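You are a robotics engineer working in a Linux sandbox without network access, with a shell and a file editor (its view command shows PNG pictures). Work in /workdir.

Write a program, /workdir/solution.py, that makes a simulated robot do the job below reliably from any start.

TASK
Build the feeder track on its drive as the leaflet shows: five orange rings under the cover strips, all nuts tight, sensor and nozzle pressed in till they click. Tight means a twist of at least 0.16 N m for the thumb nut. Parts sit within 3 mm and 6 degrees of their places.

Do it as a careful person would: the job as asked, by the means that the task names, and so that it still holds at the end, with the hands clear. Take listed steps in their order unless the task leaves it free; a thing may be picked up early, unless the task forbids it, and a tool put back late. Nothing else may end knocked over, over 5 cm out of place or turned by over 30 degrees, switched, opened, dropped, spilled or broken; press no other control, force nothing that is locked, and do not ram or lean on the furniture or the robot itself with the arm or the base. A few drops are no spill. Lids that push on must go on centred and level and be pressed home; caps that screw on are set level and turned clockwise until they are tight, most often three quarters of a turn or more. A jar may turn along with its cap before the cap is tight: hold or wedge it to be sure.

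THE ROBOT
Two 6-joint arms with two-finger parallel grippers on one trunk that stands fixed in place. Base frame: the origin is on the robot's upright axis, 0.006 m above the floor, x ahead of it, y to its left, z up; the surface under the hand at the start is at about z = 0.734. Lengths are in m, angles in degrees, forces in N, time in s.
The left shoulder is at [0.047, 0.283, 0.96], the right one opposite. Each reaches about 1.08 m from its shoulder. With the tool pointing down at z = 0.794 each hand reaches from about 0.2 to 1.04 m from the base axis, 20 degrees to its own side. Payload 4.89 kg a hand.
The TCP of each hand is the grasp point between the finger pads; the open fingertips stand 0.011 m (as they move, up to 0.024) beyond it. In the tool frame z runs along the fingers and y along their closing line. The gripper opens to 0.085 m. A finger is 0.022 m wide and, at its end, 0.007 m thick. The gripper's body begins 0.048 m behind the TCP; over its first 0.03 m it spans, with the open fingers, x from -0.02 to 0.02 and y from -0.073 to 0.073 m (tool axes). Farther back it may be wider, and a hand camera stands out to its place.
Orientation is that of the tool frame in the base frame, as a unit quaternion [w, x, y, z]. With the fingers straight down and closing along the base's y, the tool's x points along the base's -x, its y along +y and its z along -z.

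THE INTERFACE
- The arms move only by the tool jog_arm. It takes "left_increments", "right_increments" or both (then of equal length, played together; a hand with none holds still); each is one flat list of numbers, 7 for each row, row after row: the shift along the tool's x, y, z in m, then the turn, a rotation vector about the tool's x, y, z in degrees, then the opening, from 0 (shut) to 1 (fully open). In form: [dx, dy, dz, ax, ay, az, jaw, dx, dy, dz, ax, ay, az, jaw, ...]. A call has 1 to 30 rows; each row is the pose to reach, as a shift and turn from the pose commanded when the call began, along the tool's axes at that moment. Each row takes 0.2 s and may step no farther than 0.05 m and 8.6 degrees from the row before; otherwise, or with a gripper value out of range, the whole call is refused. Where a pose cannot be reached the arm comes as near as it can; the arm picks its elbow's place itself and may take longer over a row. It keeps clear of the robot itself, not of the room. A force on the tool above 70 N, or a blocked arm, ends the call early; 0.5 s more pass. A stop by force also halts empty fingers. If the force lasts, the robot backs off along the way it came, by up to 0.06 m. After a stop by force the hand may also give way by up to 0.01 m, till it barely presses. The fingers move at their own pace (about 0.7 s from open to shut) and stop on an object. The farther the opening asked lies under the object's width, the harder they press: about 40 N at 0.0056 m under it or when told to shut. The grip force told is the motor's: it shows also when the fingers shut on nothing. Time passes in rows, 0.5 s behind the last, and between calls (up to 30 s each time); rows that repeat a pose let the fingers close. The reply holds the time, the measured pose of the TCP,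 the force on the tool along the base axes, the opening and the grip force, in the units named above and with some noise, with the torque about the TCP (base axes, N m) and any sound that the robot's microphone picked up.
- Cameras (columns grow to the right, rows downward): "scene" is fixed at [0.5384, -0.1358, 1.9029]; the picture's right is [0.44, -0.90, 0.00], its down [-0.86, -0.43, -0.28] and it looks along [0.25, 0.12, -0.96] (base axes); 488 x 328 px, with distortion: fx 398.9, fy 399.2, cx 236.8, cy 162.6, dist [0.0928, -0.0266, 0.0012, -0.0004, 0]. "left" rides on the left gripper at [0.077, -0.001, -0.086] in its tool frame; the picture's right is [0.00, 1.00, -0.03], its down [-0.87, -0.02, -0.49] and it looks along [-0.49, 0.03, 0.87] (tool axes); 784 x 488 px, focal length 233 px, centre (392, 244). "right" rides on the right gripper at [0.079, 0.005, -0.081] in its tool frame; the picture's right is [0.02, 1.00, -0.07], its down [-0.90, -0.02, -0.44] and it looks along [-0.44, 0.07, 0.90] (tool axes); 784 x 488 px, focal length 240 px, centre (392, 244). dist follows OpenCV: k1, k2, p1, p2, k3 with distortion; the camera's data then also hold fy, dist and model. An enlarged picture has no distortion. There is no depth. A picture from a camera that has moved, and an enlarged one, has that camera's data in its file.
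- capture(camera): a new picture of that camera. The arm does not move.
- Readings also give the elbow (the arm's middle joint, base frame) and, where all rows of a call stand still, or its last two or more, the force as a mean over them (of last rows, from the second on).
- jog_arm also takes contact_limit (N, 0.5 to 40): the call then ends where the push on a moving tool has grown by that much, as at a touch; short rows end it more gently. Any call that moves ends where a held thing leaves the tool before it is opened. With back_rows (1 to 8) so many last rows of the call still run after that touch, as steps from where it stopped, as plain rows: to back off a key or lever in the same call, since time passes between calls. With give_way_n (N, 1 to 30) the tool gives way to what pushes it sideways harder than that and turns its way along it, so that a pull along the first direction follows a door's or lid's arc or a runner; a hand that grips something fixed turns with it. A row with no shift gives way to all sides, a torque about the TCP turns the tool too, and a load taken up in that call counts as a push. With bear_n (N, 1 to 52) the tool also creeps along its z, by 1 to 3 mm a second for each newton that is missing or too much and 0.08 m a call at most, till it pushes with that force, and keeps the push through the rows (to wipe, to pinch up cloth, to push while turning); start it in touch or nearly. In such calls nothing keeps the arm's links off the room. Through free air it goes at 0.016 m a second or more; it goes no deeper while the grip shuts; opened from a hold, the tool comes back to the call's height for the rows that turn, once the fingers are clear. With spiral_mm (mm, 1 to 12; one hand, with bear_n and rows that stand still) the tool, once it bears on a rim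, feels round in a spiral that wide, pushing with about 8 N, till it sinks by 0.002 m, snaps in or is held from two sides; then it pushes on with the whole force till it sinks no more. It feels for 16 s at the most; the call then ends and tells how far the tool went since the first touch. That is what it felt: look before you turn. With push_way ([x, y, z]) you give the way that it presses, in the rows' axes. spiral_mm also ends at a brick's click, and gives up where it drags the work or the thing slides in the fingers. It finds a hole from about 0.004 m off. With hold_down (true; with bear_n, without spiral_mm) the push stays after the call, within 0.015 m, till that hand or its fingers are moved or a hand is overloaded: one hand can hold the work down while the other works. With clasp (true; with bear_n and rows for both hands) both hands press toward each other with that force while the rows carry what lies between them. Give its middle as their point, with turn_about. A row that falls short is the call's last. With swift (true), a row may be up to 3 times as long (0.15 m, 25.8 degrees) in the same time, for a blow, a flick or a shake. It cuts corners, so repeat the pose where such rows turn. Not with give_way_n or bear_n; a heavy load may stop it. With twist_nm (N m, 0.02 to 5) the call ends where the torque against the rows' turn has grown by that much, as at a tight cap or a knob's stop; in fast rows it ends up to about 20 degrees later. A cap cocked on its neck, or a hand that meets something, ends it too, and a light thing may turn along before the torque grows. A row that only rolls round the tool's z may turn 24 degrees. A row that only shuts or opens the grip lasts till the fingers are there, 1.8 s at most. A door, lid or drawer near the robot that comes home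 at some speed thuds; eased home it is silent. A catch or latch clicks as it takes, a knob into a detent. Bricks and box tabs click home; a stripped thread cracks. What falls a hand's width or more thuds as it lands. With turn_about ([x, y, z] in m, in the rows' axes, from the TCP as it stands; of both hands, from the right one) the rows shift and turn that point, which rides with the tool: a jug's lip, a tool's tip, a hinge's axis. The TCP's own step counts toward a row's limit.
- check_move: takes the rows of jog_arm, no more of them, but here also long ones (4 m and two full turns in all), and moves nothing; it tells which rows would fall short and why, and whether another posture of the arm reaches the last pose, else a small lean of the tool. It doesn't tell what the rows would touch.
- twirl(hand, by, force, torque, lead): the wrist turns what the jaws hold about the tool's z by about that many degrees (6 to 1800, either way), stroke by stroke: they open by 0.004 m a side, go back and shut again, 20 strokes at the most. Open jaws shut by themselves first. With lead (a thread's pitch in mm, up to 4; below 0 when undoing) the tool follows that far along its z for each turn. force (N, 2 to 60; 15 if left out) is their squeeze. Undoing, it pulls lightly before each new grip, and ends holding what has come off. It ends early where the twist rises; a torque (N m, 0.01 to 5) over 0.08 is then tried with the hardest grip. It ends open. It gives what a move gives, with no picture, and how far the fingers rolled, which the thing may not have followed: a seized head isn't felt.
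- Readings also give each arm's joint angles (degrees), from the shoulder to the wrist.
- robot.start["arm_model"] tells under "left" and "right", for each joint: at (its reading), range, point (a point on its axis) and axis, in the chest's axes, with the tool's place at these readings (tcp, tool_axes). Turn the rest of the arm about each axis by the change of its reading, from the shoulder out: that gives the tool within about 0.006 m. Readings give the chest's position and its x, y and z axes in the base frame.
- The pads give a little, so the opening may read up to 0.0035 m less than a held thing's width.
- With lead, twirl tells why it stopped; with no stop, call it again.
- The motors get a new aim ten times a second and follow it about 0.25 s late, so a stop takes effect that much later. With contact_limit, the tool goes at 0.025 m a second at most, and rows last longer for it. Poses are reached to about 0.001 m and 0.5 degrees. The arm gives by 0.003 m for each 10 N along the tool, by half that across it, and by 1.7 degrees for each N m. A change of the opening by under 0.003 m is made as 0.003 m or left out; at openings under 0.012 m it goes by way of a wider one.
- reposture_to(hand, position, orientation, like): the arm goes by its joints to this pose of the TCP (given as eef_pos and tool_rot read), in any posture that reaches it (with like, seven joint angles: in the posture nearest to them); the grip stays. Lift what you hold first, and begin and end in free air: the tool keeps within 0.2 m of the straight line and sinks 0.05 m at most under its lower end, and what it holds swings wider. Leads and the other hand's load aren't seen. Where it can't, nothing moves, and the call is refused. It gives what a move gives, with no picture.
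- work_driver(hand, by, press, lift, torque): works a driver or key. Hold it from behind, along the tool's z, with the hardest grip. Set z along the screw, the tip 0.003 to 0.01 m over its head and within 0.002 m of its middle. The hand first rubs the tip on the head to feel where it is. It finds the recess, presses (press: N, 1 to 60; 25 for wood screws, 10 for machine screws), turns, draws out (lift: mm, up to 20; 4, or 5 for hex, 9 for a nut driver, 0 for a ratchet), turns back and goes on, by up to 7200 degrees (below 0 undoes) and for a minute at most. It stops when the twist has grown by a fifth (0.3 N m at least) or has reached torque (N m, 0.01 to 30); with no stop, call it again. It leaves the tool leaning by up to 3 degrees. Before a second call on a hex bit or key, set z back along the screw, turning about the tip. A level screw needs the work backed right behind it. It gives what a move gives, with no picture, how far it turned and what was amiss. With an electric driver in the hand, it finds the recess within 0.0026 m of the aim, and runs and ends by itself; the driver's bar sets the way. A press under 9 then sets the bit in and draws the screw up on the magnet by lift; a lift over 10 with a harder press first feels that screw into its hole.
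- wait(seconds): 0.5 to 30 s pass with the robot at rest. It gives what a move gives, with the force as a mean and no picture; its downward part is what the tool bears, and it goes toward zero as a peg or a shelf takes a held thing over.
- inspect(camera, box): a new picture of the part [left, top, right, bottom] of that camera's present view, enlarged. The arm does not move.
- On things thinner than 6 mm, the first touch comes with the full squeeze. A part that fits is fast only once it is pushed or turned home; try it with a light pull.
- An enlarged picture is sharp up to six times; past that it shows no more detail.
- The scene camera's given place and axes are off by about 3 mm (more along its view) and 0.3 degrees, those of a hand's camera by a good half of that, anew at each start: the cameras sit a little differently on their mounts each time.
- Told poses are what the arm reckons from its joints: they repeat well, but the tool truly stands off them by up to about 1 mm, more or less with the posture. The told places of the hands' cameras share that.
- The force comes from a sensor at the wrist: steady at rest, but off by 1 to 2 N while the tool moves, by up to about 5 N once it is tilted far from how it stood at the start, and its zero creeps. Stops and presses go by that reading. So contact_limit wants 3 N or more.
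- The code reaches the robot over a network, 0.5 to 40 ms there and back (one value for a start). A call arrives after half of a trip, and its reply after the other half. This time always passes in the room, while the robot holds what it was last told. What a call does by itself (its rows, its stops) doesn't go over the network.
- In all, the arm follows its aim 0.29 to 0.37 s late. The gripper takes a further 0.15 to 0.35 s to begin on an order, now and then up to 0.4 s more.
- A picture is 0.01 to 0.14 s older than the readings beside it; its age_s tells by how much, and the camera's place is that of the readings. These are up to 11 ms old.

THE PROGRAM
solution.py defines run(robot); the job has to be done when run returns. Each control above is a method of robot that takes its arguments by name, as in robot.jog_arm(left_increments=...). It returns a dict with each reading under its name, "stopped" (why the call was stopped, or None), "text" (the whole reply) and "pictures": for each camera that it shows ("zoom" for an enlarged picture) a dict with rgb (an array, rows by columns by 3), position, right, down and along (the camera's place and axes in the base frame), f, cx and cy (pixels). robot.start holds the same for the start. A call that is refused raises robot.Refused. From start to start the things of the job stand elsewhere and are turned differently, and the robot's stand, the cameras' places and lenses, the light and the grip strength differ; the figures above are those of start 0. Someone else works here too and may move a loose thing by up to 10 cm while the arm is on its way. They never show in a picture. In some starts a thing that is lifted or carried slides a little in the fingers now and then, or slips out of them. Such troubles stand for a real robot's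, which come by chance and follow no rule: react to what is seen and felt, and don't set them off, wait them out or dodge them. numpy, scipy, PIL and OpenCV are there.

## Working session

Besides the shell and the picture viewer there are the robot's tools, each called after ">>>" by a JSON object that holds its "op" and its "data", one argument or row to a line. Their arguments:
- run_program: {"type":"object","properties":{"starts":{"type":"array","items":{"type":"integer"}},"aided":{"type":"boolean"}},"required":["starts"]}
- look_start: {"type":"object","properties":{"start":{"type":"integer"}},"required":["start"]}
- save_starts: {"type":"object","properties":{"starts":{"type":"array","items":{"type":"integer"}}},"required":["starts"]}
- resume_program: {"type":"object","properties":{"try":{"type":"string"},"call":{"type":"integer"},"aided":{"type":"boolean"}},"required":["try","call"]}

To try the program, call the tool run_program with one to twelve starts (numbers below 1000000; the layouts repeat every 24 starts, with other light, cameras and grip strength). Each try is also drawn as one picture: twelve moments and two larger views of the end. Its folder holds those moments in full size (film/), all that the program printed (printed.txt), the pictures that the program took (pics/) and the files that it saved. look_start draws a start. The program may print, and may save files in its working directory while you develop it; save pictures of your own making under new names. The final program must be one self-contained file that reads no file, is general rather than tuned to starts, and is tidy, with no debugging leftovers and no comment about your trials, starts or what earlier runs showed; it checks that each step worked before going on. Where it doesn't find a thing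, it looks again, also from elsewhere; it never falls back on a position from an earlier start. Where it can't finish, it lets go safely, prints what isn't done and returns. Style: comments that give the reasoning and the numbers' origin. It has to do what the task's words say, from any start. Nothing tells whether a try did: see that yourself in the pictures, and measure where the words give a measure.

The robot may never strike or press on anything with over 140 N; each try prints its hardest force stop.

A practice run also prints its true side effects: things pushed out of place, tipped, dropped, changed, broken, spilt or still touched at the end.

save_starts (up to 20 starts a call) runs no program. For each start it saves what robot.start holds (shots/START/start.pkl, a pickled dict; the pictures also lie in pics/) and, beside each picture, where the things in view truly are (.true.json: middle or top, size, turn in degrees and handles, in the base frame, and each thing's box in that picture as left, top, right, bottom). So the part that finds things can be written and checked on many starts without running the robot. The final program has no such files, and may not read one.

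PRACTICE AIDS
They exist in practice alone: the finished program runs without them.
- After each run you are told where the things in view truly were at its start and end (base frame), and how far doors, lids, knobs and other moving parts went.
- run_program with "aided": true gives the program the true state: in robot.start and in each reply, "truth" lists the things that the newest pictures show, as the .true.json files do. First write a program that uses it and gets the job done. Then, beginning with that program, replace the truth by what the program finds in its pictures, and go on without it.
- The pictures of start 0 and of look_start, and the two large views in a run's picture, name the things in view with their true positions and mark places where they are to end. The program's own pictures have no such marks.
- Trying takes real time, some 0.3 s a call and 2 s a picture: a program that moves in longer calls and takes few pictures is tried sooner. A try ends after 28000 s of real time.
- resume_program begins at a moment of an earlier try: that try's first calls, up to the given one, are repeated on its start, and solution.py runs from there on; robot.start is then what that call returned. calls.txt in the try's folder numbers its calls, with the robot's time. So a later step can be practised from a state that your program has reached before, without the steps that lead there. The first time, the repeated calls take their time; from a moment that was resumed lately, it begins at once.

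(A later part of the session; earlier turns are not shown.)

```bash
cd /workdir && ls -la . src dev && cat src/10_geometry.py src/20_shapes.py src/25_parts.py
```

```text
.:
total 60
drwxr-xr-x  9 agent agent  4096 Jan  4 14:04 .
drwxr-xr-x 22 root  root   4096 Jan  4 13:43 ..
drwxr-xr-x  2 agent agent  4096 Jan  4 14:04 data
drwxr-xr-x  2 agent agent  4096 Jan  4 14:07 dev
drwxr-xr-x  2 agent agent  4096 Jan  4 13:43 pics
drwxr-xr-x 18 agent agent  4096 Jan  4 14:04 runs
drwxr-xr-x 34 agent agent  4096 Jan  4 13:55 shots
-rw-r--r--  1 agent agent 20943 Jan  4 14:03 solution.py
drwxr-xr-x  2 agent agent  4096 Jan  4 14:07 src
drwxr-xr-x  3 agent agent  4096 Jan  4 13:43 start0

dev:
total 36
drwxr-xr-x 2 agent agent 4096 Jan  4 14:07 .
drwxr-xr-x 9 agent agent 4096 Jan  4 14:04 ..
-rw-r--r-- 1 agent agent 1906 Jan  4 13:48 base0.py
-rw-r--r-- 1 agent agent 4339 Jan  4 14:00 dims.py
-rw-r--r-- 1 agent agent 3167 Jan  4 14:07 fingers.py
-rw-r--r-- 1 agent agent 1168 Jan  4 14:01 hand0.py
-rw-r--r-- 1 agent agent 2112 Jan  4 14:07 lib.py
-rw-r--r-- 1 agent agent  638 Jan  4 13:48 mont.py

src:
total 40
drwxr-xr-x 2 agent agent  4096 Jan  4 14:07 .
drwxr-xr-x 9 agent agent  4096 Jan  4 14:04 ..
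-rw-r--r-- 1 agent agent  2237 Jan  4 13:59 10_geometry.py
-rw-r--r-- 1 agent agent  5134 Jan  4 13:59 20_shapes.py
-rw-r--r-- 1 agent agent  2740 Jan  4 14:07 25_parts.py
-rw-r--r-- 1 agent agent 11357 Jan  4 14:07 30_vision.py
-rw-r--r-- 1 agent agent  2184 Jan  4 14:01 40_arm.py
import itertools

import cv2
import numpy as np
from scipy import ndimage
from scipy.spatial.transform import Rotation

MM = 0.001
X, Y, Z = np.eye(3)


# ----------------------------------------------------------------------------------------------
# Poses: 4 x 4 matrices; lengths in m, angles in degrees
# ----------------------------------------------------------------------------------------------

def pose(rotation=np.eye(3), place=(0, 0, 0)):
    T = np.eye(4)
    T[:3, :3], T[:3, 3] = rotation, place
    return T


def shift(*place):
    return pose(place=np.ravel(place))


def turn(axis, degrees):
    x, y, z = axis
    K = np.array([[0, -z, y], [z, 0, -x], [-y, x, 0]])
    a = np.radians(degrees)
    return pose(np.eye(3) + np.sin(a) * K + (1 - np.cos(a)) * K @ K)


def inverse(T):
    return pose(T[:3, :3].T, -T[:3, :3].T @ T[:3, 3])


def apply(T, points):
    return np.asarray(points) @ T[:3, :3].T + T[:3, 3]


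def unit(v):
    return v / np.maximum(np.linalg.norm(v, axis=-1, keepdims=True), 1e-12)


def angle(a, b):
    return float(np.degrees(np.arccos(np.clip(unit(a) @ unit(b), -1, 1))))


def heading(v):
    return float(np.degrees(np.arctan2(v[1], v[0])))


def wrap(degrees):
    return (degrees + 180) % 360 - 180


def rotation_vector(T):
    return Rotation.from_matrix(T[:3, :3]).as_rotvec(degrees=True)


def rotation_by(vector):
    size = np.linalg.norm(vector)
    return turn(unit(np.asarray(vector, float)), size)


def apart(A, B):
    """Distance and angle between two poses."""
    cosine = (np.trace(A[:3, :3].T @ B[:3, :3]) - 1) / 2
    return np.linalg.norm(A[:3, 3] - B[:3, 3]), np.degrees(np.arccos(np.clip(cosine, -1, 1)))


def between(A, B, share):
    T = A @ rotation_by(share * rotation_vector(inverse(A) @ B))
    T[:3, 3] = A[:3, 3] + share * (B[:3, 3] - A[:3, 3])
    return T


def swing(a, b):
    """The shortest turn that takes direction a to direction b."""
    axis = np.cross(a, b)
    if np.linalg.norm(axis) < 1e-9:
        axis = np.cross(a, X if abs(a[0]) < 0.9 else Y)
    return turn(unit(axis), angle(a, b))


def about(point, rotation):
    return shift(point) @ rotation @ shift(-np.asarray(point))


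def raised(T, height):
    return shift(0, 0, height) @ T


# ----------------------------------------------------------------------------------------------
# Shapes: stacks of prisms and cylinders along z, and the edges that a camera sees of them
# ----------------------------------------------------------------------------------------------

class Prism:
    """A convex outline (anticlockwise) drawn out from z0 to z1."""

    def __init__(self, outline, z0, z1, is_round=False):
        self.outline, self.z0, self.z1, self.is_round = np.array(outline, float), z0, z1, is_round
        self.sides = np.roll(self.outline, -1, 0) - self.outline
        self.normals = unit(np.c_[self.sides[:, 1], -self.sides[:, 0]])
        self.middle = self.outline.mean(0)
        self.corners = np.array([[x, y, z] for z in (z0, z1) for x, y in self.outline])
        self.planes = np.vstack([np.c_[self.normals, np.zeros(len(self.normals))], Z, -Z])
        self.offsets = np.r_[(self.normals * self.outline).sum(1), z1, -z0]
        counts = [1 if is_round else self.samples(np.linalg.norm(s)) for s in self.sides]
        self.side_of = np.repeat(np.arange(len(counts)), counts)
        share = np.concatenate([self.spread(n) for n in counts])
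        self.rim = self.outline[self.side_of] + share[:, None] * self.sides[self.side_of]

    @staticmethod
    def samples(length):
        return int(np.clip(length / (2.1 * MM), 3, 32))

    @staticmethod
    def spread(count):
        return 0.04 + 0.92 * (np.arange(count) + 0.5) / count

    def edges(self, eye):
        """Points on all edges, their directions, and how many of their two faces the eye sees."""
        facing = self.planes @ eye > self.offsets
        along = np.c_[unit(self.sides)[self.side_of], np.zeros(len(self.rim))]
        points = [np.c_[self.rim, np.full(len(self.rim), z)] for z in (self.z1, self.z0)]
        directions = [along, along]
        faces = [facing[self.side_of].astype(int) + cap for cap in facing[-2:]]
        if self.is_round:
            radius = np.linalg.norm(self.rim[0] - self.middle)
            to_eye = eye[:2] - self.middle
            cosine = radius / max(np.linalg.norm(to_eye), 1e-9)
            a = np.arctan2(to_eye[1], to_eye[0]) + np.arccos(min(cosine, 1)) * np.array([-1, 1])
            posts, seen = self.middle + radius * np.c_[np.cos(a), np.sin(a)], [cosine < 1] * 2
        else:
            posts, seen = self.outline, facing[:-2].astype(int) + np.roll(facing[:-2], 1)
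        zs = self.z0 + (self.z1 - self.z0) * self.spread(self.samples(self.z1 - self.z0))
        points.append(np.c_[np.repeat(posts, len(zs), 0), np.tile(zs, len(posts))])
        directions.append(np.tile(Z, (len(points[-1]), 1)))
        faces.append(np.repeat(seen, len(zs)))
        return np.vstack(points), np.vstack(directions), np.concatenate(faces)

    def depth(self, points):
        """How far points lie outside (below 0: inside)."""
        return (points @ self.planes.T - self.offsets).max(-1)

    def hides(self, points, eye, skin=0.15 * MM):
        room = self.offsets - skin - points @ self.planes.T
        rate = (eye - points) @ self.planes.T
        cut = room / np.where(np.abs(rate) < 1e-12, 1e-12, rate)
        enters = np.where(rate < 0, cut, 0).max(1)
        leaves = np.where(rate >= 0, cut, 1).min(1)
        return np.maximum(enters, 0) < np.minimum(leaves, 1)


def box(length, width, z0, z1, x=0.0, y=0.0):
    corners = np.array([[-1, -1], [1, -1], [1, 1], [-1, 1]]) * [length / 2, width / 2]
    return Prism(corners + [x, y], z0, z1)


def polygon(count, across, z0, z1, x=0.0, y=0.0):
    a = np.arange(count) * 2 * np.pi / count
    radius = across / 2 / np.cos(np.pi / count)
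    return Prism(radius * np.c_[np.cos(a), np.sin(a)] + [x, y], z0, z1, count > 6)


def disc(diameter, z0, z1, x=0.0, y=0.0):
    return polygon(20 if diameter < 9 * MM else 40, diameter, z0, z1, x, y)


class Shape:
    def __init__(self, solids, holes=()):
        self.solids, self.holes = list(solids), list(holes)
        self.corners = np.vstack([s.corners for s in self.solids])
        self.low, self.high = self.corners.min(0), self.corners.max(0)
        self.middle = (self.low + self.high) / 2

    def edges(self, eye):
        """The edge points in plain sight of the eye, and their directions (shape's frame)."""
        points, directions = [], []
        for solid in self.solids:
            p, d, faces = solid.edges(eye)
            seen = faces > 0
            for other in self.solids:
                if other is not solid and seen.any():
                    seen[seen] = ~other.hides(p[seen], eye)
            points.append(p[seen])
            directions.append(d[seen])
        for hole in self.holes:
            p, d, _ = hole.edges(eye)
            n = len(hole.rim)
            mouth = slice(0, n) if eye[2] > hole.z1 else slice(n, 2 * n)
            p, d = p[mouth], d[mouth]
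            seen = np.full(n, abs(unit(eye - p[0])[2]) > 0.25)
            for solid in self.solids:
                seen &= ~solid.hides(p, eye)
            points.append(p[seen])
            directions.append(d[seen])
        return np.vstack(points), np.vstack(directions)


# ----------------------------------------------------------------------------------------------
# The kit. Sizes are in mm, measured in close pictures from several sides; the whole kit comes
# some percent larger or smaller, which the drive and the bed tell.
# ----------------------------------------------------------------------------------------------

STUDS = [(x, y) for y in (23.1, -23.1) for x in (50, -50)]
SOCKET_X = 94           # the bed's square sockets; STOP is at +x, AIR at -x
STUD_HEIGHT, DRIVE_HEIGHT = 30.5, 78


def kit_shape(kind, scale):
    """A thing's shape. Parts stand on z = 0 as built in; the drive has its top there."""
    k = scale * MM

    def slab(*sizes):
        return box(*np.multiply(sizes, k))

    def rod(*sizes):
        return disc(*np.multiply(sizes, k))

    def hexagon(*sizes):
        return polygon(6, *np.multiply(sizes, k))

    def block(bore):
        return [slab(19.8, 31.7, 8, 30), slab(11.8, 11.8, 0.3, 8)], [rod(bore, 15, 30)]

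    def rack(length, width, batten, aside, short):
        return [slab(length, width, 0, 6)] + [slab(length - short, batten, 6, 14.5, 0, y)
                                              for y in (-aside, aside)], []

    return Shape(*{
        "drive": lambda: ([slab(167.5, 53.9, -11, 0), slab(223.2, 91.2, -DRIVE_HEIGHT, -70.5)]
                          + [rod(5, 0, STUD_HEIGHT, x, y) for x, y in STUDS], []),
        "drive body": lambda: ([slab(180, 52, -70, -11)]
                               + [rod(9, -70.5, -65, x, y) for x in (-103, 103) for y in (-37, 37)], []),
        "bed": lambda: ([slab(229.5, 59, 0, 8)],
                        [rod(5.8, 0, 8, x, y) for x, y in STUDS]
                        + [slab(12.6, 12.6, 0, 8, x) for x in (-SOCKET_X, SOCKET_X)]),
        "rail": lambda: ([slab(215.5, 12.8, 0, 9)], [rod(5.8, 0, 9, x) for x in (-50, 50)]),
        "strip": lambda: ([slab(159.4, 16.8, 0, 3), slab(27.8, 2.8, 3, 17.8, 0, 7)],
                          [rod(5.8, 0, 3, x, 2) for x in (-50, 50)]),
        "stop": lambda: block(12.3),
        "air": lambda: block(8.3),
        "ring": lambda: ([rod(31.9, 0, 4.5), rod(29.5, 4.5, 6.9)], [rod(22.8, 0, 6.9)]),
        "nut": lambda: ([rod(21.6, 6, 16.6), rod(11.8, 0, 6)], [rod(5.5, 0, 16.6)]),
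        "sensor": lambda: ([rod(11.8, 0.3, 14), hexagon(16.1, 14, 19), rod(13.8, 19, 37.9),
                            rod(9, 37.9, 42.7)], []),
        "nozzle": lambda: ([rod(7.9, 0.4, 14), hexagon(15.3, 14, 22), rod(13.8, 22, 35.8),
                            rod(12, 35.8, 38.7)], []),
        "holder": lambda: ([slab(220, 48, 0, 18)], []),
        "big rack": lambda: rack(278, 191, 9.5, 28.8, 0),
        "ring rack": lambda: rack(254, 48, 5, 8, 12),
    }[kind]())
```

```bash
cd /workdir && cat src/30_vision.py src/40_arm.py
```

```text
# ----------------------------------------------------------------------------------------------
# The gripper's shape, and pictures
# ----------------------------------------------------------------------------------------------

FULL_OPENING = 0.085


def fingertip(opening):
    """How far the tips stand beyond the TCP: they swing on a 57 mm link, 11 mm out when open."""
    return 0.011 + np.sqrt(0.0571 ** 2 - (opening / 2 - 0.0054) ** 2) - 0.0434


def gripper_pieces(opening):
    """Convex pieces of the hand as (half width along x, outline in y and z of the tool)."""
    y, z = opening / 2, fingertip(opening)
    finger = [
        (0.011, [(y, z), (y, z - 0.038), (y + 0.0075, z - 0.038), (y + 0.0075, z)]),
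        (0.008, [(y + 0.007, z - 0.004), (y + 0.007, z - 0.040), (y + 0.015, z - 0.040),
                 (y + 0.015, z - 0.013), (y + 0.012, z - 0.004)]),
        (0.0195, [(y + 0.002, z - 0.043), (0.006, -0.076), (0.020, -0.083), (y + 0.015, z - 0.053),
                  (y + 0.013, z - 0.045), (y + 0.007, z - 0.042)]),
        (0.014, [(y + 0.008, z - 0.044), (0.030, -0.090), (y + 0.031, z - 0.100),
                 (y + 0.031, z - 0.054), (y + 0.026, z - 0.051)])]
    mirrored = [(half, [(-a, b) for a, b in outline[::-1]]) for half, outline in finger]
    palm = [(0.018, [(-0.020, -0.048), (-0.040, -0.075), (0.040, -0.075), (0.020, -0.048)]),
            (0.035, [(-0.020, -0.061), (-0.043, -0.150), (0.043, -0.150), (0.020, -0.061)])]
    return finger + mirrored + palm


class View:
    """A picture with its camera's pose and, for a hand camera, the tool's pose and opening."""

    def __init__(self, picture, camera, tool=None, opening=None):
        self.rgb = np.ascontiguousarray(picture["rgb"][..., :3], np.uint8)
        self.f, self.centre = picture["f"], np.array([picture["cx"], picture["cy"]]) - 0.5
        self.size = np.array(self.rgb.shape[1::-1])
        self.camera, self.tool, self.opening = camera, tool, opening
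        # The root evens out contrast between the dark and the bright parts of a picture.
        self.tone = cv2.GaussianBlur(np.sqrt(self.rgb.astype(np.float32) + 10) * 22, (0, 0), 0.8)
        self.hidden = np.zeros(self.rgb.shape[:2], np.uint8)
        if tool is not None:
            for half, outline in gripper_pieces(opening):
                corners = [(x, y, max(z, -0.085)) for x in (-half, half) for y, z in outline]
                self.paint(self.hidden, apply(tool, corners))
            self.hidden = self.grown(self.hidden, 1.2 * MM * self.f / 0.11 + 1)

    @property
    def eye(self):
        return self.camera[:3, 3]

    @staticmethod
    def grown(mask, pixels):
        size = 2 * int(round(pixels)) + 1
        return cv2.dilate(mask, cv2.getStructuringElement(cv2.MORPH_ELLIPSE, (size, size)))

    def project(self, points):
        local = (points - self.eye) @ self.camera[:3, :3]
        return self.f * local[..., :2] / np.maximum(local[..., 2:], 0.005) + self.centre

    def rays(self, pixels):
        flat = (np.asarray(pixels, float) - self.centre) / self.f
        return unit(flat @ self.camera[:3, :2].T + self.camera[:3, 2])

    def at_height(self, pixels, z):
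        rays = self.rays(pixels)
        return self.eye + rays * (z - self.eye[2]) / np.minimum(rays[..., 2:], -1e-3)

    def pixel_size(self, point):
        return max((point - self.eye) @ self.camera[:3, 2], 0.01) / self.f

    def paint(self, mask, corners):
        hull = cv2.convexHull(np.round(8 * self.project(corners)).astype(np.int32))
        cv2.fillConvexPoly(mask, hull, 1, shift=3)

    def silhouette(self, shape, T):
        mask = np.zeros_like(self.hidden)
        for solid in shape.solids:
            self.paint(mask, apply(T, solid.corners))
        return mask

    def shows(self, pixels, border=3):
        inside = ((pixels >= border) & (pixels <= self.size - 1 - border)).all(-1)
        at = np.clip(np.round(pixels).astype(int), 0, self.size - 1)
        return inside & (self.hidden[at[..., 1], at[..., 0]] == 0)

    @staticmethod
    def read(image, pixels):
        pixels = pixels.astype(np.float32)
        return cv2.remap(image, pixels[..., 0], pixels[..., 1], cv2.INTER_LINEAR,
                         borderMode=cv2.BORDER_REPLICATE)

    def contrast(self, pixels, normals, reach):
        """Strength of the colour step across each edge point, for offsets -reach .. reach."""
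        steps = np.arange(-reach - 1, reach + 2)
        line = pixels[:, None] + steps[None, :, None] * normals[:, None]
        aside = 1.5 * normals[:, None, ::-1] * [1, -1]
        left, middle, right = (self.read(self.tone, line + k * aside) for k in (-1, 0, 1))
        mean = (left + middle + right) / 3
        across = np.linalg.norm(mean[:, 2:] - mean[:, :-2], axis=-1) / 2
        along = np.linalg.norm(right - left, axis=-1)[:, 1:-1] / 3
        return np.maximum(across - along, 0) * self.shows(line[:, 1:-1], 1)


# ----------------------------------------------------------------------------------------------
# Fitting a shape's edges to pictures
# ----------------------------------------------------------------------------------------------

FAINT_EDGE = 2.5    # grey levels a pixel: just above the grain
CLEAR_EDGE = 8.0


def edges_in(view, shape, T, blockers=()):
    """Edge points of a posed shape that a view shows: base frame, pixels and pixel normals."""
    points, directions = shape.edges(apply(np.linalg.inv(T), view.eye))
    points, directions = apply(T, points), directions @ T[:3, :3].T
    pixels = view.project(points)
    along = view.project(points + 1e-5 * directions) - pixels
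    seen = view.shows(pixels)
    seen &= np.abs((unit(points - view.eye) * directions).sum(1)) < 0.97
    for other, place in blockers:
        back = inverse(place)
        for solid in other.solids:
            seen &= ~solid.hides(apply(back, points), apply(back, view.eye), -0.3 * MM)
    return points[seen], pixels[seen], unit(along[seen, ::-1] * [1, -1])


def nearest_steps(view, pixels, normals, reach):
    """For each edge point the offset to the likeliest colour step, and how clear that is (0..1)."""
    n = int(np.ceil(reach)) + 1
    strength = view.contrast(pixels, normals, n)
    before, here, after = strength[:, :-2], strength[:, 1:-1], strength[:, 2:]
    offsets = np.arange(-n + 1, n)
    peaks = (here >= before) & (here > after) & (here > FAINT_EDGE) & (before > 0) & (after > 0)
    merit = peaks * np.sqrt(here) * np.exp(-(offsets / reach) ** 2)
    rows, best = np.arange(len(pixels)), merit.argmax(1)
    a, b, c = before[rows, best], here[rows, best], after[rows, best]
    offset = offsets[best] + 0.5 * (a - c) / np.minimum(a - 2 * b + c, -1e-6) * peaks[rows, best]
    return offset, peaks[rows, best] * np.minimum(b / CLEAR_EDGE, 1)


def settle_edges(edges_of, views, x, sigmas, reaches):
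    """Gauss-Newton on the distances between model edges and colour steps, searching ever nearer.

    edges_of(view, x) gives pixels, normals and the pixels' change along the normals with x.
    x starts from and is held to its given value by sigmas."""
    start, prior = x.copy(), 1 / np.square(sigmas)
    for reach in reaches:
        matrix, right = np.diag(prior), prior * (start - x)
        for view in views:
            pixels, normals, slopes, pixel = edges_of(view, x)
            if len(pixels) < 3:
                continue
            span = max(reach * MM / pixel, 1.5)
            offsets, weights = nearest_steps(view, pixels, normals, span)
            # Neighbouring points share their errors, so each counts as good to 0.4 mm only.
            weights = weights / (1 + (2 * offsets / span) ** 2) ** 2 / (1 + (0.4 * MM / pixel) ** 2)
            matrix += slopes.T @ (slopes * weights[:, None])
            right += slopes.T @ (offsets * weights)
        x = x + np.linalg.solve(matrix, right)
    return x, np.linalg.inv(matrix)


def pad_edges():
    """Edges of the open pads (22 x 37.5 mm: 1.5 mm of rubber on 5 mm of metal), tool frame."""
    points, directions = [], []
    y, z = 42.65, 11.0
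    lines = [((11, y + 1.5, z - 35), (11, y + 1.5, z - 6)),
             ((11, y + 6.5, z - 35), (11, y + 6.5, z - 12)),
             ((11, y + 2, z - 37.5), (11, y + 6, z - 37.5)),
             ((-6, y, z), (6, y, z)),
             ((-11, y, z - 35), (-11, y, z - 6))]
    for (a, b), side in itertools.product(lines, (-1, 1)):
        line = np.linspace(a, b, 20) * [MM, side * MM, MM]
        points.append(line)
        directions.append(np.tile(unit(line[-1] - line[0]), (20, 1)))
    return np.vstack(points), np.vstack(directions)


def true_mount(pictures, told):
    """A hand camera is told up to 4 mm off; its own fingers in the pictures show where it sits."""
    points, directions = pad_edges()

    def mount(x):
        return told @ shift(x[:3] * MM) @ rotation_by(x[3:])

    def edges_of(view, x):
        def seen(x, points):
            view.camera = mount(x)
            return view.project(points)
        pixels = seen(x, points)
        normals = unit((seen(x, points + 1e-5 * directions) - pixels)[:, ::-1] * [1, -1])
        slopes = [((seen(x + d, points) - pixels) * normals).sum(1) / 1e-3 for d in 1e-3 * np.eye(6)]
        return pixels, normals, np.transpose(slopes), 0.11 / view.f

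    x, _ = settle_edges(edges_of, [View(p, told) for p in pictures], np.zeros(6),
                        [2, 2, 3, 0.2, 0.2, 0.2], (4, 3, 3, 2, 2, 1, 1, 0.6, 0.4, 0.3, 0.3))
    return mount(x)


def fit(shape, T, views, reaches, sigmas=(10, 10, 10, 10, 10, 10), frame=np.eye(3), blockers=(),
        size_sigma=1e-4):
    """Refines a pose. sigmas: how far it may be off, in mm and degrees along the frame's axes.

    With size_sigma (percent) the size is fitted too; the pose's axes then have that length."""
    middle = apply(T, shape.middle)

    def posed(x):
        change = rotation_by(frame @ x[3:6]) @ pose(np.eye(3) * (1 + x[6] / 100))
        return shift(frame @ x[:3] * MM) @ about(middle, change) @ T

    def edges_of(view, x):
        points, pixels, normals = edges_in(view, shape, posed(x), blockers)
        axes = view.camera[:3, :3]
        outward = (normals * (pixels - view.centre)).sum(1, keepdims=True) / view.f
        pull = (normals @ axes[:, :2].T - outward * axes[:, 2]) * view.f
        pull /= (points - view.eye) @ axes[:, 2:]
        lever = points - middle - frame @ x[:3] * MM
        slopes = np.c_[pull @ frame * MM, np.radians(np.cross(lever, pull) @ frame),
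                       (lever * pull).sum(1) / 100]
        return pixels, normals, slopes, view.pixel_size(middle)

    return posed(settle_edges(edges_of, views, np.zeros(7), [*sigmas, size_sigma], reaches)[0])


def edge_score(shape, T, views, tolerance, blockers=()):
    """The share of a posed shape's edges that have a colour step within the tolerance (mm)."""
    found, count = 0.0, 0
    for view in views:
        _, pixels, normals = edges_in(view, shape, T, blockers)
        if len(pixels):
            span = max(tolerance * MM / view.pixel_size(T[:3, 3]), 1.3)
            n = int(np.ceil(span))
            clear = np.clip((view.contrast(pixels, normals, n) - 0.6 * FAINT_EDGE) / CLEAR_EDGE, 0, 1)
            found += (clear * np.exp(-0.5 * (np.arange(-n, n + 1) / span) ** 2)).max(1).sum()
            count += len(pixels)
    return found / (count + 15)


# ----------------------------------------------------------------------------------------------
# The arms
# ----------------------------------------------------------------------------------------------

# Link sizes, from robot.start["arm_model"] turned back to zero readings. The left arm is the
# mirror image of the right one.
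ARM_BASE = np.array([0.06, -0.42, 0.96])
UPPER_ARM, FOREARM, WRIST_ASIDE, WRIST_AHEAD, HAND_LENGTH = 0.425, 0.392, 0.134, 0.100, 0.242
MIRROR = np.diag([1.0, -1, 1, 1])
POINTING_DOWN = pose(np.diag([-1.0, 1, -1]))


class Posture:
    """The elbow-up posture of an arm for a tool pose."""

    def __init__(self, side, T):
        flip = MIRROR if side == "left" else np.eye(4)
        T = flip @ T @ flip
        wrist = T[:3, 3] - HAND_LENGTH * T[:3, 2] - ARM_BASE
        radius = max(np.hypot(*wrist[:2]), WRIST_ASIDE + 0.01)
        base = turn(Z, heading(wrist) - np.degrees(np.arcsin(WRIST_ASIDE / radius)))[:3, :3]
        R = base.T @ T[:3, :3]
        self.bend = np.degrees(np.arccos(np.clip(R[1, 2], -1, 1)))
        self.roll = np.degrees(np.arctan2(R[1, 0], R[1, 1]))
        nod = np.arctan2(-R[0, 2], -R[2, 2])
        end = base.T @ wrist - WRIST_AHEAD * np.array([np.cos(nod), 0, -np.sin(nod)])
        self.stretch = np.hypot(end[0], end[2])
        cosine = (self.stretch ** 2 - UPPER_ARM ** 2 - FOREARM ** 2) / (2 * UPPER_ARM * FOREARM)
        elbow = np.arccos(np.clip(cosine, -1, 1))
        self.elbow = np.degrees(elbow)
        lean = np.arctan2(end[0], end[2]) - np.arctan2(FOREARM * np.sin(elbow),
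                                                       UPPER_ARM + FOREARM * np.cos(elbow))
        joints = [UPPER_ARM * np.array([np.sin(lean), 0, np.cos(lean)]), end * [1, 0, 1], end]
        self.joints = apply(flip, ARM_BASE + np.vstack([joints @ base.T, wrist]))
        self.outward = flip[:3, :3] @ base[:, 0]

    def feasible(self, least_elbow=12):
        return least_elbow <= self.elbow < 150 and 25 < self.bend < 155 and abs(self.roll) < 171


def camera_pose(picture):
    u, _, vt = np.linalg.svd(np.transpose([picture[k] for k in ("right", "down", "along")]))
    return pose(u @ vt, picture["position"])
```

```bash
cd /workdir && cat dev/lib.py dev/hand0.py solution.py | head -300
```

```text
import glob,pickle,json,sys,os,time
for f in sorted(glob.glob('/workdir/src/*.py')): exec(compile(open(f).read(),f,'exec'))
np.set_printoptions(precision=4,suppress=True,linewidth=200)
from PIL import Image
def campose(p):
    R=np.array([p['right'],p['down'],p['along']]).T; u,_,v=np.linalg.svd(R); return pose(u@v,p['position'])
def toolpose(d,side):
    q=d[side+'_tool_rot']; return pose(Rotation.from_quat([*q[1:],q[0]]).as_matrix(),d[side+'_eef_pos'])
def grid(ims,cols,f='/tmp/a.png'):
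    h=max(i.shape[0] for i in ims); w=max(i.shape[1] for i in ims)
    M=np.zeros((h*((len(ims)+cols-1)//cols),w*cols,3),np.uint8)
    for k,i in enumerate(ims): M[h*(k//cols):h*(k//cols)+i.shape[0],w*(k%cols):w*(k%cols)+i.shape[1]]=i
    Image.fromarray(M).save(f)
def dots(im,px,col=(255,0,255),r=1):
    for u in px: cv2.circle(im,(int(round(u[0]*16)),int(round(u[1]*16))),int(r*16),col,-1,cv2.LINE_AA,4)
    return im
def truth_of(s):
    seen={}
    for c in ['scene','left','right']:
        for t in json.load(open(f'/workdir/shots/{s}/pics/000_{c}.true.json'))['things']:
            seen[(t['name'],tuple(t['centre']))]=t
    return [seen[k] for k in sorted(seen)]
def load_survey(s):
    st,out=pickle.load(open(f'/workdir/data/survey_{s}.pkl','rb')); V={}
    for side in ('left','right'):
        M=inverse(toolpose(st,side))@campose(st['pictures'][side])
        Mt=true_mount([o[2] for o in out if o[:2]==('finger',side)],M)
        for n,sd,p in out:
            if sd==side and n!='finger':
                tool=campose(p)@inverse(M); V.setdefault(n,[]).append(View(p,tool@Mt,tool,0.085))
    return V
KN={'track bed':'bed','guide rail':'rail','cover strip':'strip','stop block':'stop','air block':'air','trial ring':'ring','queue sensor':'sensor','blast nozzle':'nozzle','thumb nut':'nut'}
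def true_things(s):
    tr=truth_of(s); S=[t for t in tr if t['name']=='track bed'][0]['size'][0]/0.23; out=[]
    for t in tr:
        k=KN[t['name']]; sh=kit_shape(k,S)
        out.append((k,sh,shift(t['centre'])@turn(Z,t['yaw'])@turn(X,t['tilt'] if t['tilt']>20 else 0)@shift(-sh.middle),t))
    return S,out
class Hand0:
    def __init__(s,robot,side):
        s.robot,s.side=robot,side; s.note(robot.start); s.aim=s.pose.copy(); s.jaw=0.085
        s.told=inverse(s.pose)@camera_pose(robot.start['pictures'][side])
    def note(s,r):
        w,x,y,z=r[s.side+'_tool_rot']; s.pose=pose(Rotation.from_quat([x,y,z,w]).as_matrix(),r[s.side+'_eef_pos']); s.r=r
    def play(s,poses,**kw):
        for k in range(0,len(poses),30):
            rows=[]
            for T in poses[k:k+30]:
                D=inverse(s.aim)@T; rows+=[*D[:3,3],*rotation_vector(D),s.jaw/0.085]
            s.note(s.robot.jog_arm(**{s.side+'_increments':[float(v) for v in rows]},**kw)); s.aim=T
        return s.r
    def go(s,T,step=0.04,**kw):
        d,a=apart(s.aim,T); n=int(max(d/step,a/8))+1
        return s.play([between(s.aim,T,(i+1)/n) for i in range(n)],**kw)
    def zoom(s,local,z):
        pic=s.robot.start['pictures'][s.side]; p=apply(inverse(s.told),local); c=pic['f']*p[:2]/p[2]+[392,244]
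        w,h=784/z,488/z
        l=min(max(c[0]-w/2,0),784-w); t=min(max(c[1]-h/2,0),488-h)
        return s.robot.inspect(camera=s.side,box=[int(l),int(t),int(l+w),int(t+h)])['pictures']['zoom']
import itertools

import cv2
import numpy as np
from scipy import ndimage
from scipy.spatial.transform import Rotation

MM = 0.001
X, Y, Z = np.eye(3)


# ----------------------------------------------------------------------------------------------
# Poses: 4 x 4 matrices; lengths in m, angles in degrees
# ----------------------------------------------------------------------------------------------

def pose(rotation=np.eye(3), place=(0, 0, 0)):
    T = np.eye(4)
    T[:3, :3], T[:3, 3] = rotation, place
    return T


def shift(*place):
    return pose(place=np.ravel(place))


def turn(axis, degrees):
    x, y, z = axis
    K = np.array([[0, -z, y], [z, 0, -x], [-y, x, 0]])
    a = np.radians(degrees)
    return pose(np.eye(3) + np.sin(a) * K + (1 - np.cos(a)) * K @ K)


def inverse(T):
    return pose(T[:3, :3].T, -T[:3, :3].T @ T[:3, 3])


def apply(T, points):
    return np.asarray(points) @ T[:3, :3].T + T[:3, 3]


def unit(v):
    return v / np.maximum(np.linalg.norm(v, axis=-1, keepdims=True), 1e-12)


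def angle(a, b):
    return float(np.degrees(np.arccos(np.clip(unit(a) @ unit(b), -1, 1))))


def heading(v):
    return float(np.degrees(np.arctan2(v[1], v[0])))


def wrap(degrees):
    return (degrees + 180) % 360 - 180


def rotation_vector(T):
    return Rotation.from_matrix(T[:3, :3]).as_rotvec(degrees=True)


def rotation_by(vector):
    size = np.linalg.norm(vector)
    return turn(unit(np.asarray(vector, float)), size)


def apart(A, B):
    """Distance and angle between two poses."""
    cosine = (np.trace(A[:3, :3].T @ B[:3, :3]) - 1) / 2
    return np.linalg.norm(A[:3, 3] - B[:3, 3]), np.degrees(np.arccos(np.clip(cosine, -1, 1)))


def between(A, B, share):
    T = A @ rotation_by(share * rotation_vector(inverse(A) @ B))
    T[:3, 3] = A[:3, 3] + share * (B[:3, 3] - A[:3, 3])
    return T


def swing(a, b):
    """The shortest turn that takes direction a to direction b."""
    axis = np.cross(a, b)
    if np.linalg.norm(axis) < 1e-9:
        axis = np.cross(a, X if abs(a[0]) < 0.9 else Y)
    return turn(unit(axis), angle(a, b))


def about(point, rotation):
    return shift(point) @ rotation @ shift(-np.asarray(point))


def raised(T, height):
    return shift(0, 0, height) @ T


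# ----------------------------------------------------------------------------------------------
# Shapes: stacks of prisms and cylinders along z, and the edges that a camera sees of them
# ----------------------------------------------------------------------------------------------

class Prism:
    """A convex outline (anticlockwise) drawn out from z0 to z1."""

    def __init__(self, outline, z0, z1, is_round=False):
        self.outline, self.z0, self.z1, self.is_round = np.array(outline, float), z0, z1, is_round
        self.sides = np.roll(self.outline, -1, 0) - self.outline
        self.normals = unit(np.c_[self.sides[:, 1], -self.sides[:, 0]])
        self.middle = self.outline.mean(0)
        self.corners = np.array([[x, y, z] for z in (z0, z1) for x, y in self.outline])
        self.planes = np.vstack([np.c_[self.normals, np.zeros(len(self.normals))], Z, -Z])
        self.offsets = np.r_[(self.normals * self.outline).sum(1), z1, -z0]
        counts = [1 if is_round else self.samples(np.linalg.norm(s)) for s in self.sides]
        self.side_of = np.repeat(np.arange(len(counts)), counts)
        share = np.concatenate([self.spread(n) for n in counts])
        self.rim = self.outline[self.side_of] + share[:, None] * self.sides[self.side_of]

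    @staticmethod
    def samples(length):
        return int(np.clip(length / (2.1 * MM), 3, 32))

    @staticmethod
    def spread(count):
        return 0.04 + 0.92 * (np.arange(count) + 0.5) / count

    def edges(self, eye):
        """Points on all edges, their directions, and how many of their two faces the eye sees."""
        facing = self.planes @ eye > self.offsets
        along = np.c_[unit(self.sides)[self.side_of], np.zeros(len(self.rim))]
        points = [np.c_[self.rim, np.full(len(self.rim), z)] for z in (self.z1, self.z0)]
        directions = [along, along]
        faces = [facing[self.side_of].astype(int) + cap for cap in facing[-2:]]
        if self.is_round:
            radius = np.linalg.norm(self.rim[0] - self.middle)
            to_eye = eye[:2] - self.middle
            cosine = radius / max(np.linalg.norm(to_eye), 1e-9)
            a = np.arctan2(to_eye[1], to_eye[0]) + np.arccos(min(cosine, 1)) * np.array([-1, 1])
            posts, seen = self.middle + radius * np.c_[np.cos(a), np.sin(a)], [cosine < 1] * 2
        else:
            posts, seen = self.outline, facing[:-2].astype(int) + np.roll(facing[:-2], 1)
        zs = self.z0 + (self.z1 - self.z0) * self.spread(self.samples(self.z1 - self.z0))
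        points.append(np.c_[np.repeat(posts, len(zs), 0), np.tile(zs, len(posts))])
        directions.append(np.tile(Z, (len(points[-1]), 1)))
        faces.append(np.repeat(seen, len(zs)))
        return np.vstack(points), np.vstack(directions), np.concatenate(faces)

    def depth(self, points):
        """How far points lie outside (below 0: inside)."""
        return (points @ self.planes.T - self.offsets).max(-1)

    def hides(self, points, eye, skin=0.15 * MM):
        room = self.offsets - skin - points @ self.planes.T
        rate = (eye - points) @ self.planes.T
        cut = room / np.where(np.abs(rate) < 1e-12, 1e-12, rate)
        enters = np.where(rate < 0, cut, 0).max(1)
        leaves = np.where(rate >= 0, cut, 1).min(1)
        return np.maximum(enters, 0) < np.minimum(leaves, 1)


def box(length, width, z0, z1, x=0.0, y=0.0):
    corners = np.array([[-1, -1], [1, -1], [1, 1], [-1, 1]]) * [length / 2, width / 2]
    return Prism(corners + [x, y], z0, z1)


def polygon(count, across, z0, z1, x=0.0, y=0.0):
    a = np.arange(count) * 2 * np.pi / count
    radius = across / 2 / np.cos(np.pi / count)
    return Prism(radius * np.c_[np.cos(a), np.sin(a)] + [x, y], z0, z1, count > 6)


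def disc(diameter, z0, z1, x=0.0, y=0.0):
    return polygon(20 if diameter < 9 * MM else 40, diameter, z0, z1, x, y)


class Shape:
    def __init__(self, solids, holes=()):
        self.solids, self.holes = list(solids), list(holes)
        self.corners = np.vstack([s.corners for s in self.solids])
        self.low, self.high = self.corners.min(0), self.corners.max(0)
        self.middle = (self.low + self.high) / 2

    def edges(self, eye):
        """The edge points in plain sight of the eye, and their directions (shape's frame)."""
        points, directions = [], []
        for solid in self.solids:
            p, d, faces = solid.edges(eye)
            seen = faces > 0
            for other in self.solids:
                if other is not solid and seen.any():
                    seen[seen] = ~other.hides(p[seen], eye)
            points.append(p[seen])
            directions.append(d[seen])
        for hole in self.holes:
            p, d, _ = hole.edges(eye)
            n = len(hole.rim)
            mouth = slice(0, n) if eye[2] > hole.z1 else slice(n, 2 * n)
            p, d = p[mouth], d[mouth]
            seen = np.full(n, abs(unit(eye - p[0])[2]) > 0.25)
            for solid in self.solids:
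                seen &= ~solid.hides(p, eye)
            points.append(p[seen])
            directions.append(d[seen])
        return np.vstack(points), np.vstack(directions)


# ----------------------------------------------------------------------------------------------
# The gripper's shape, and pictures
# ----------------------------------------------------------------------------------------------

FULL_OPENING = 0.085


def fingertip(opening):
    """How far the tips stand beyond the TCP: they swing on a 57 mm link, 11 mm out when open."""
    return 0.011 + np.sqrt(0.0571 ** 2 - (opening / 2 - 0.0054) ** 2) - 0.0434


def gripper_pieces(opening):
    """Convex pieces of the hand as (half width along x, outline in y and z of the tool)."""
    y, z = opening / 2, fingertip(opening)
    finger = [
        (0.011, [(y, z), (y, z - 0.038), (y + 0.0075, z - 0.038), (y + 0.0075, z)]),
        (0.008, [(y + 0.007, z - 0.004), (y + 0.007, z - 0.040), (y + 0.015, z - 0.040),
                 (y + 0.015, z - 0.013), (y + 0.012, z - 0.004)]),
        (0.0195, [(y + 0.002, z - 0.043), (0.006, -0.076), (0.020, -0.083), (y + 0.015, z - 0.053),
                  (y + 0.013, z - 0.045), (y + 0.007, z - 0.042)]),
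        (0.014, [(y + 0.008, z - 0.044), (0.030, -0.090), (y + 0.031, z - 0.100),
                 (y + 0.031, z - 0.054), (y + 0.026, z - 0.051)])]
    mirrored = [(half, [(-a, b) for a, b in outline[::-1]]) for half, outline in finger]
    palm = [(0.018, [(-0.020, -0.048), (-0.040, -0.075), (0.040, -0.075), (0.020, -0.048)]),
            (0.035, [(-0.020, -0.061), (-0.043, -0.150), (0.043, -0.150), (0.020, -0.061)])]
    return finger + mirrored + palm


class View:
    """A picture with its camera's pose and, for a hand camera, the tool's pose and opening."""

    def __init__(self, picture, camera, tool=None, opening=None):
        self.rgb = np.ascontiguousarray(picture["rgb"][..., :3], np.uint8)
        self.f, self.centre = picture["f"], np.array([picture["cx"], picture["cy"]]) - 0.5
        self.size = np.array(self.rgb.shape[1::-1])
        self.camera, self.tool, self.opening = camera, tool, opening
        # The root evens out contrast between the dark and the bright parts of a picture.
        self.tone = cv2.GaussianBlur(np.sqrt(self.rgb.astype(np.float32) + 10) * 22, (0, 0), 0.8)
        self.hidden = np.zeros(self.rgb.shape[:2], np.uint8)
```

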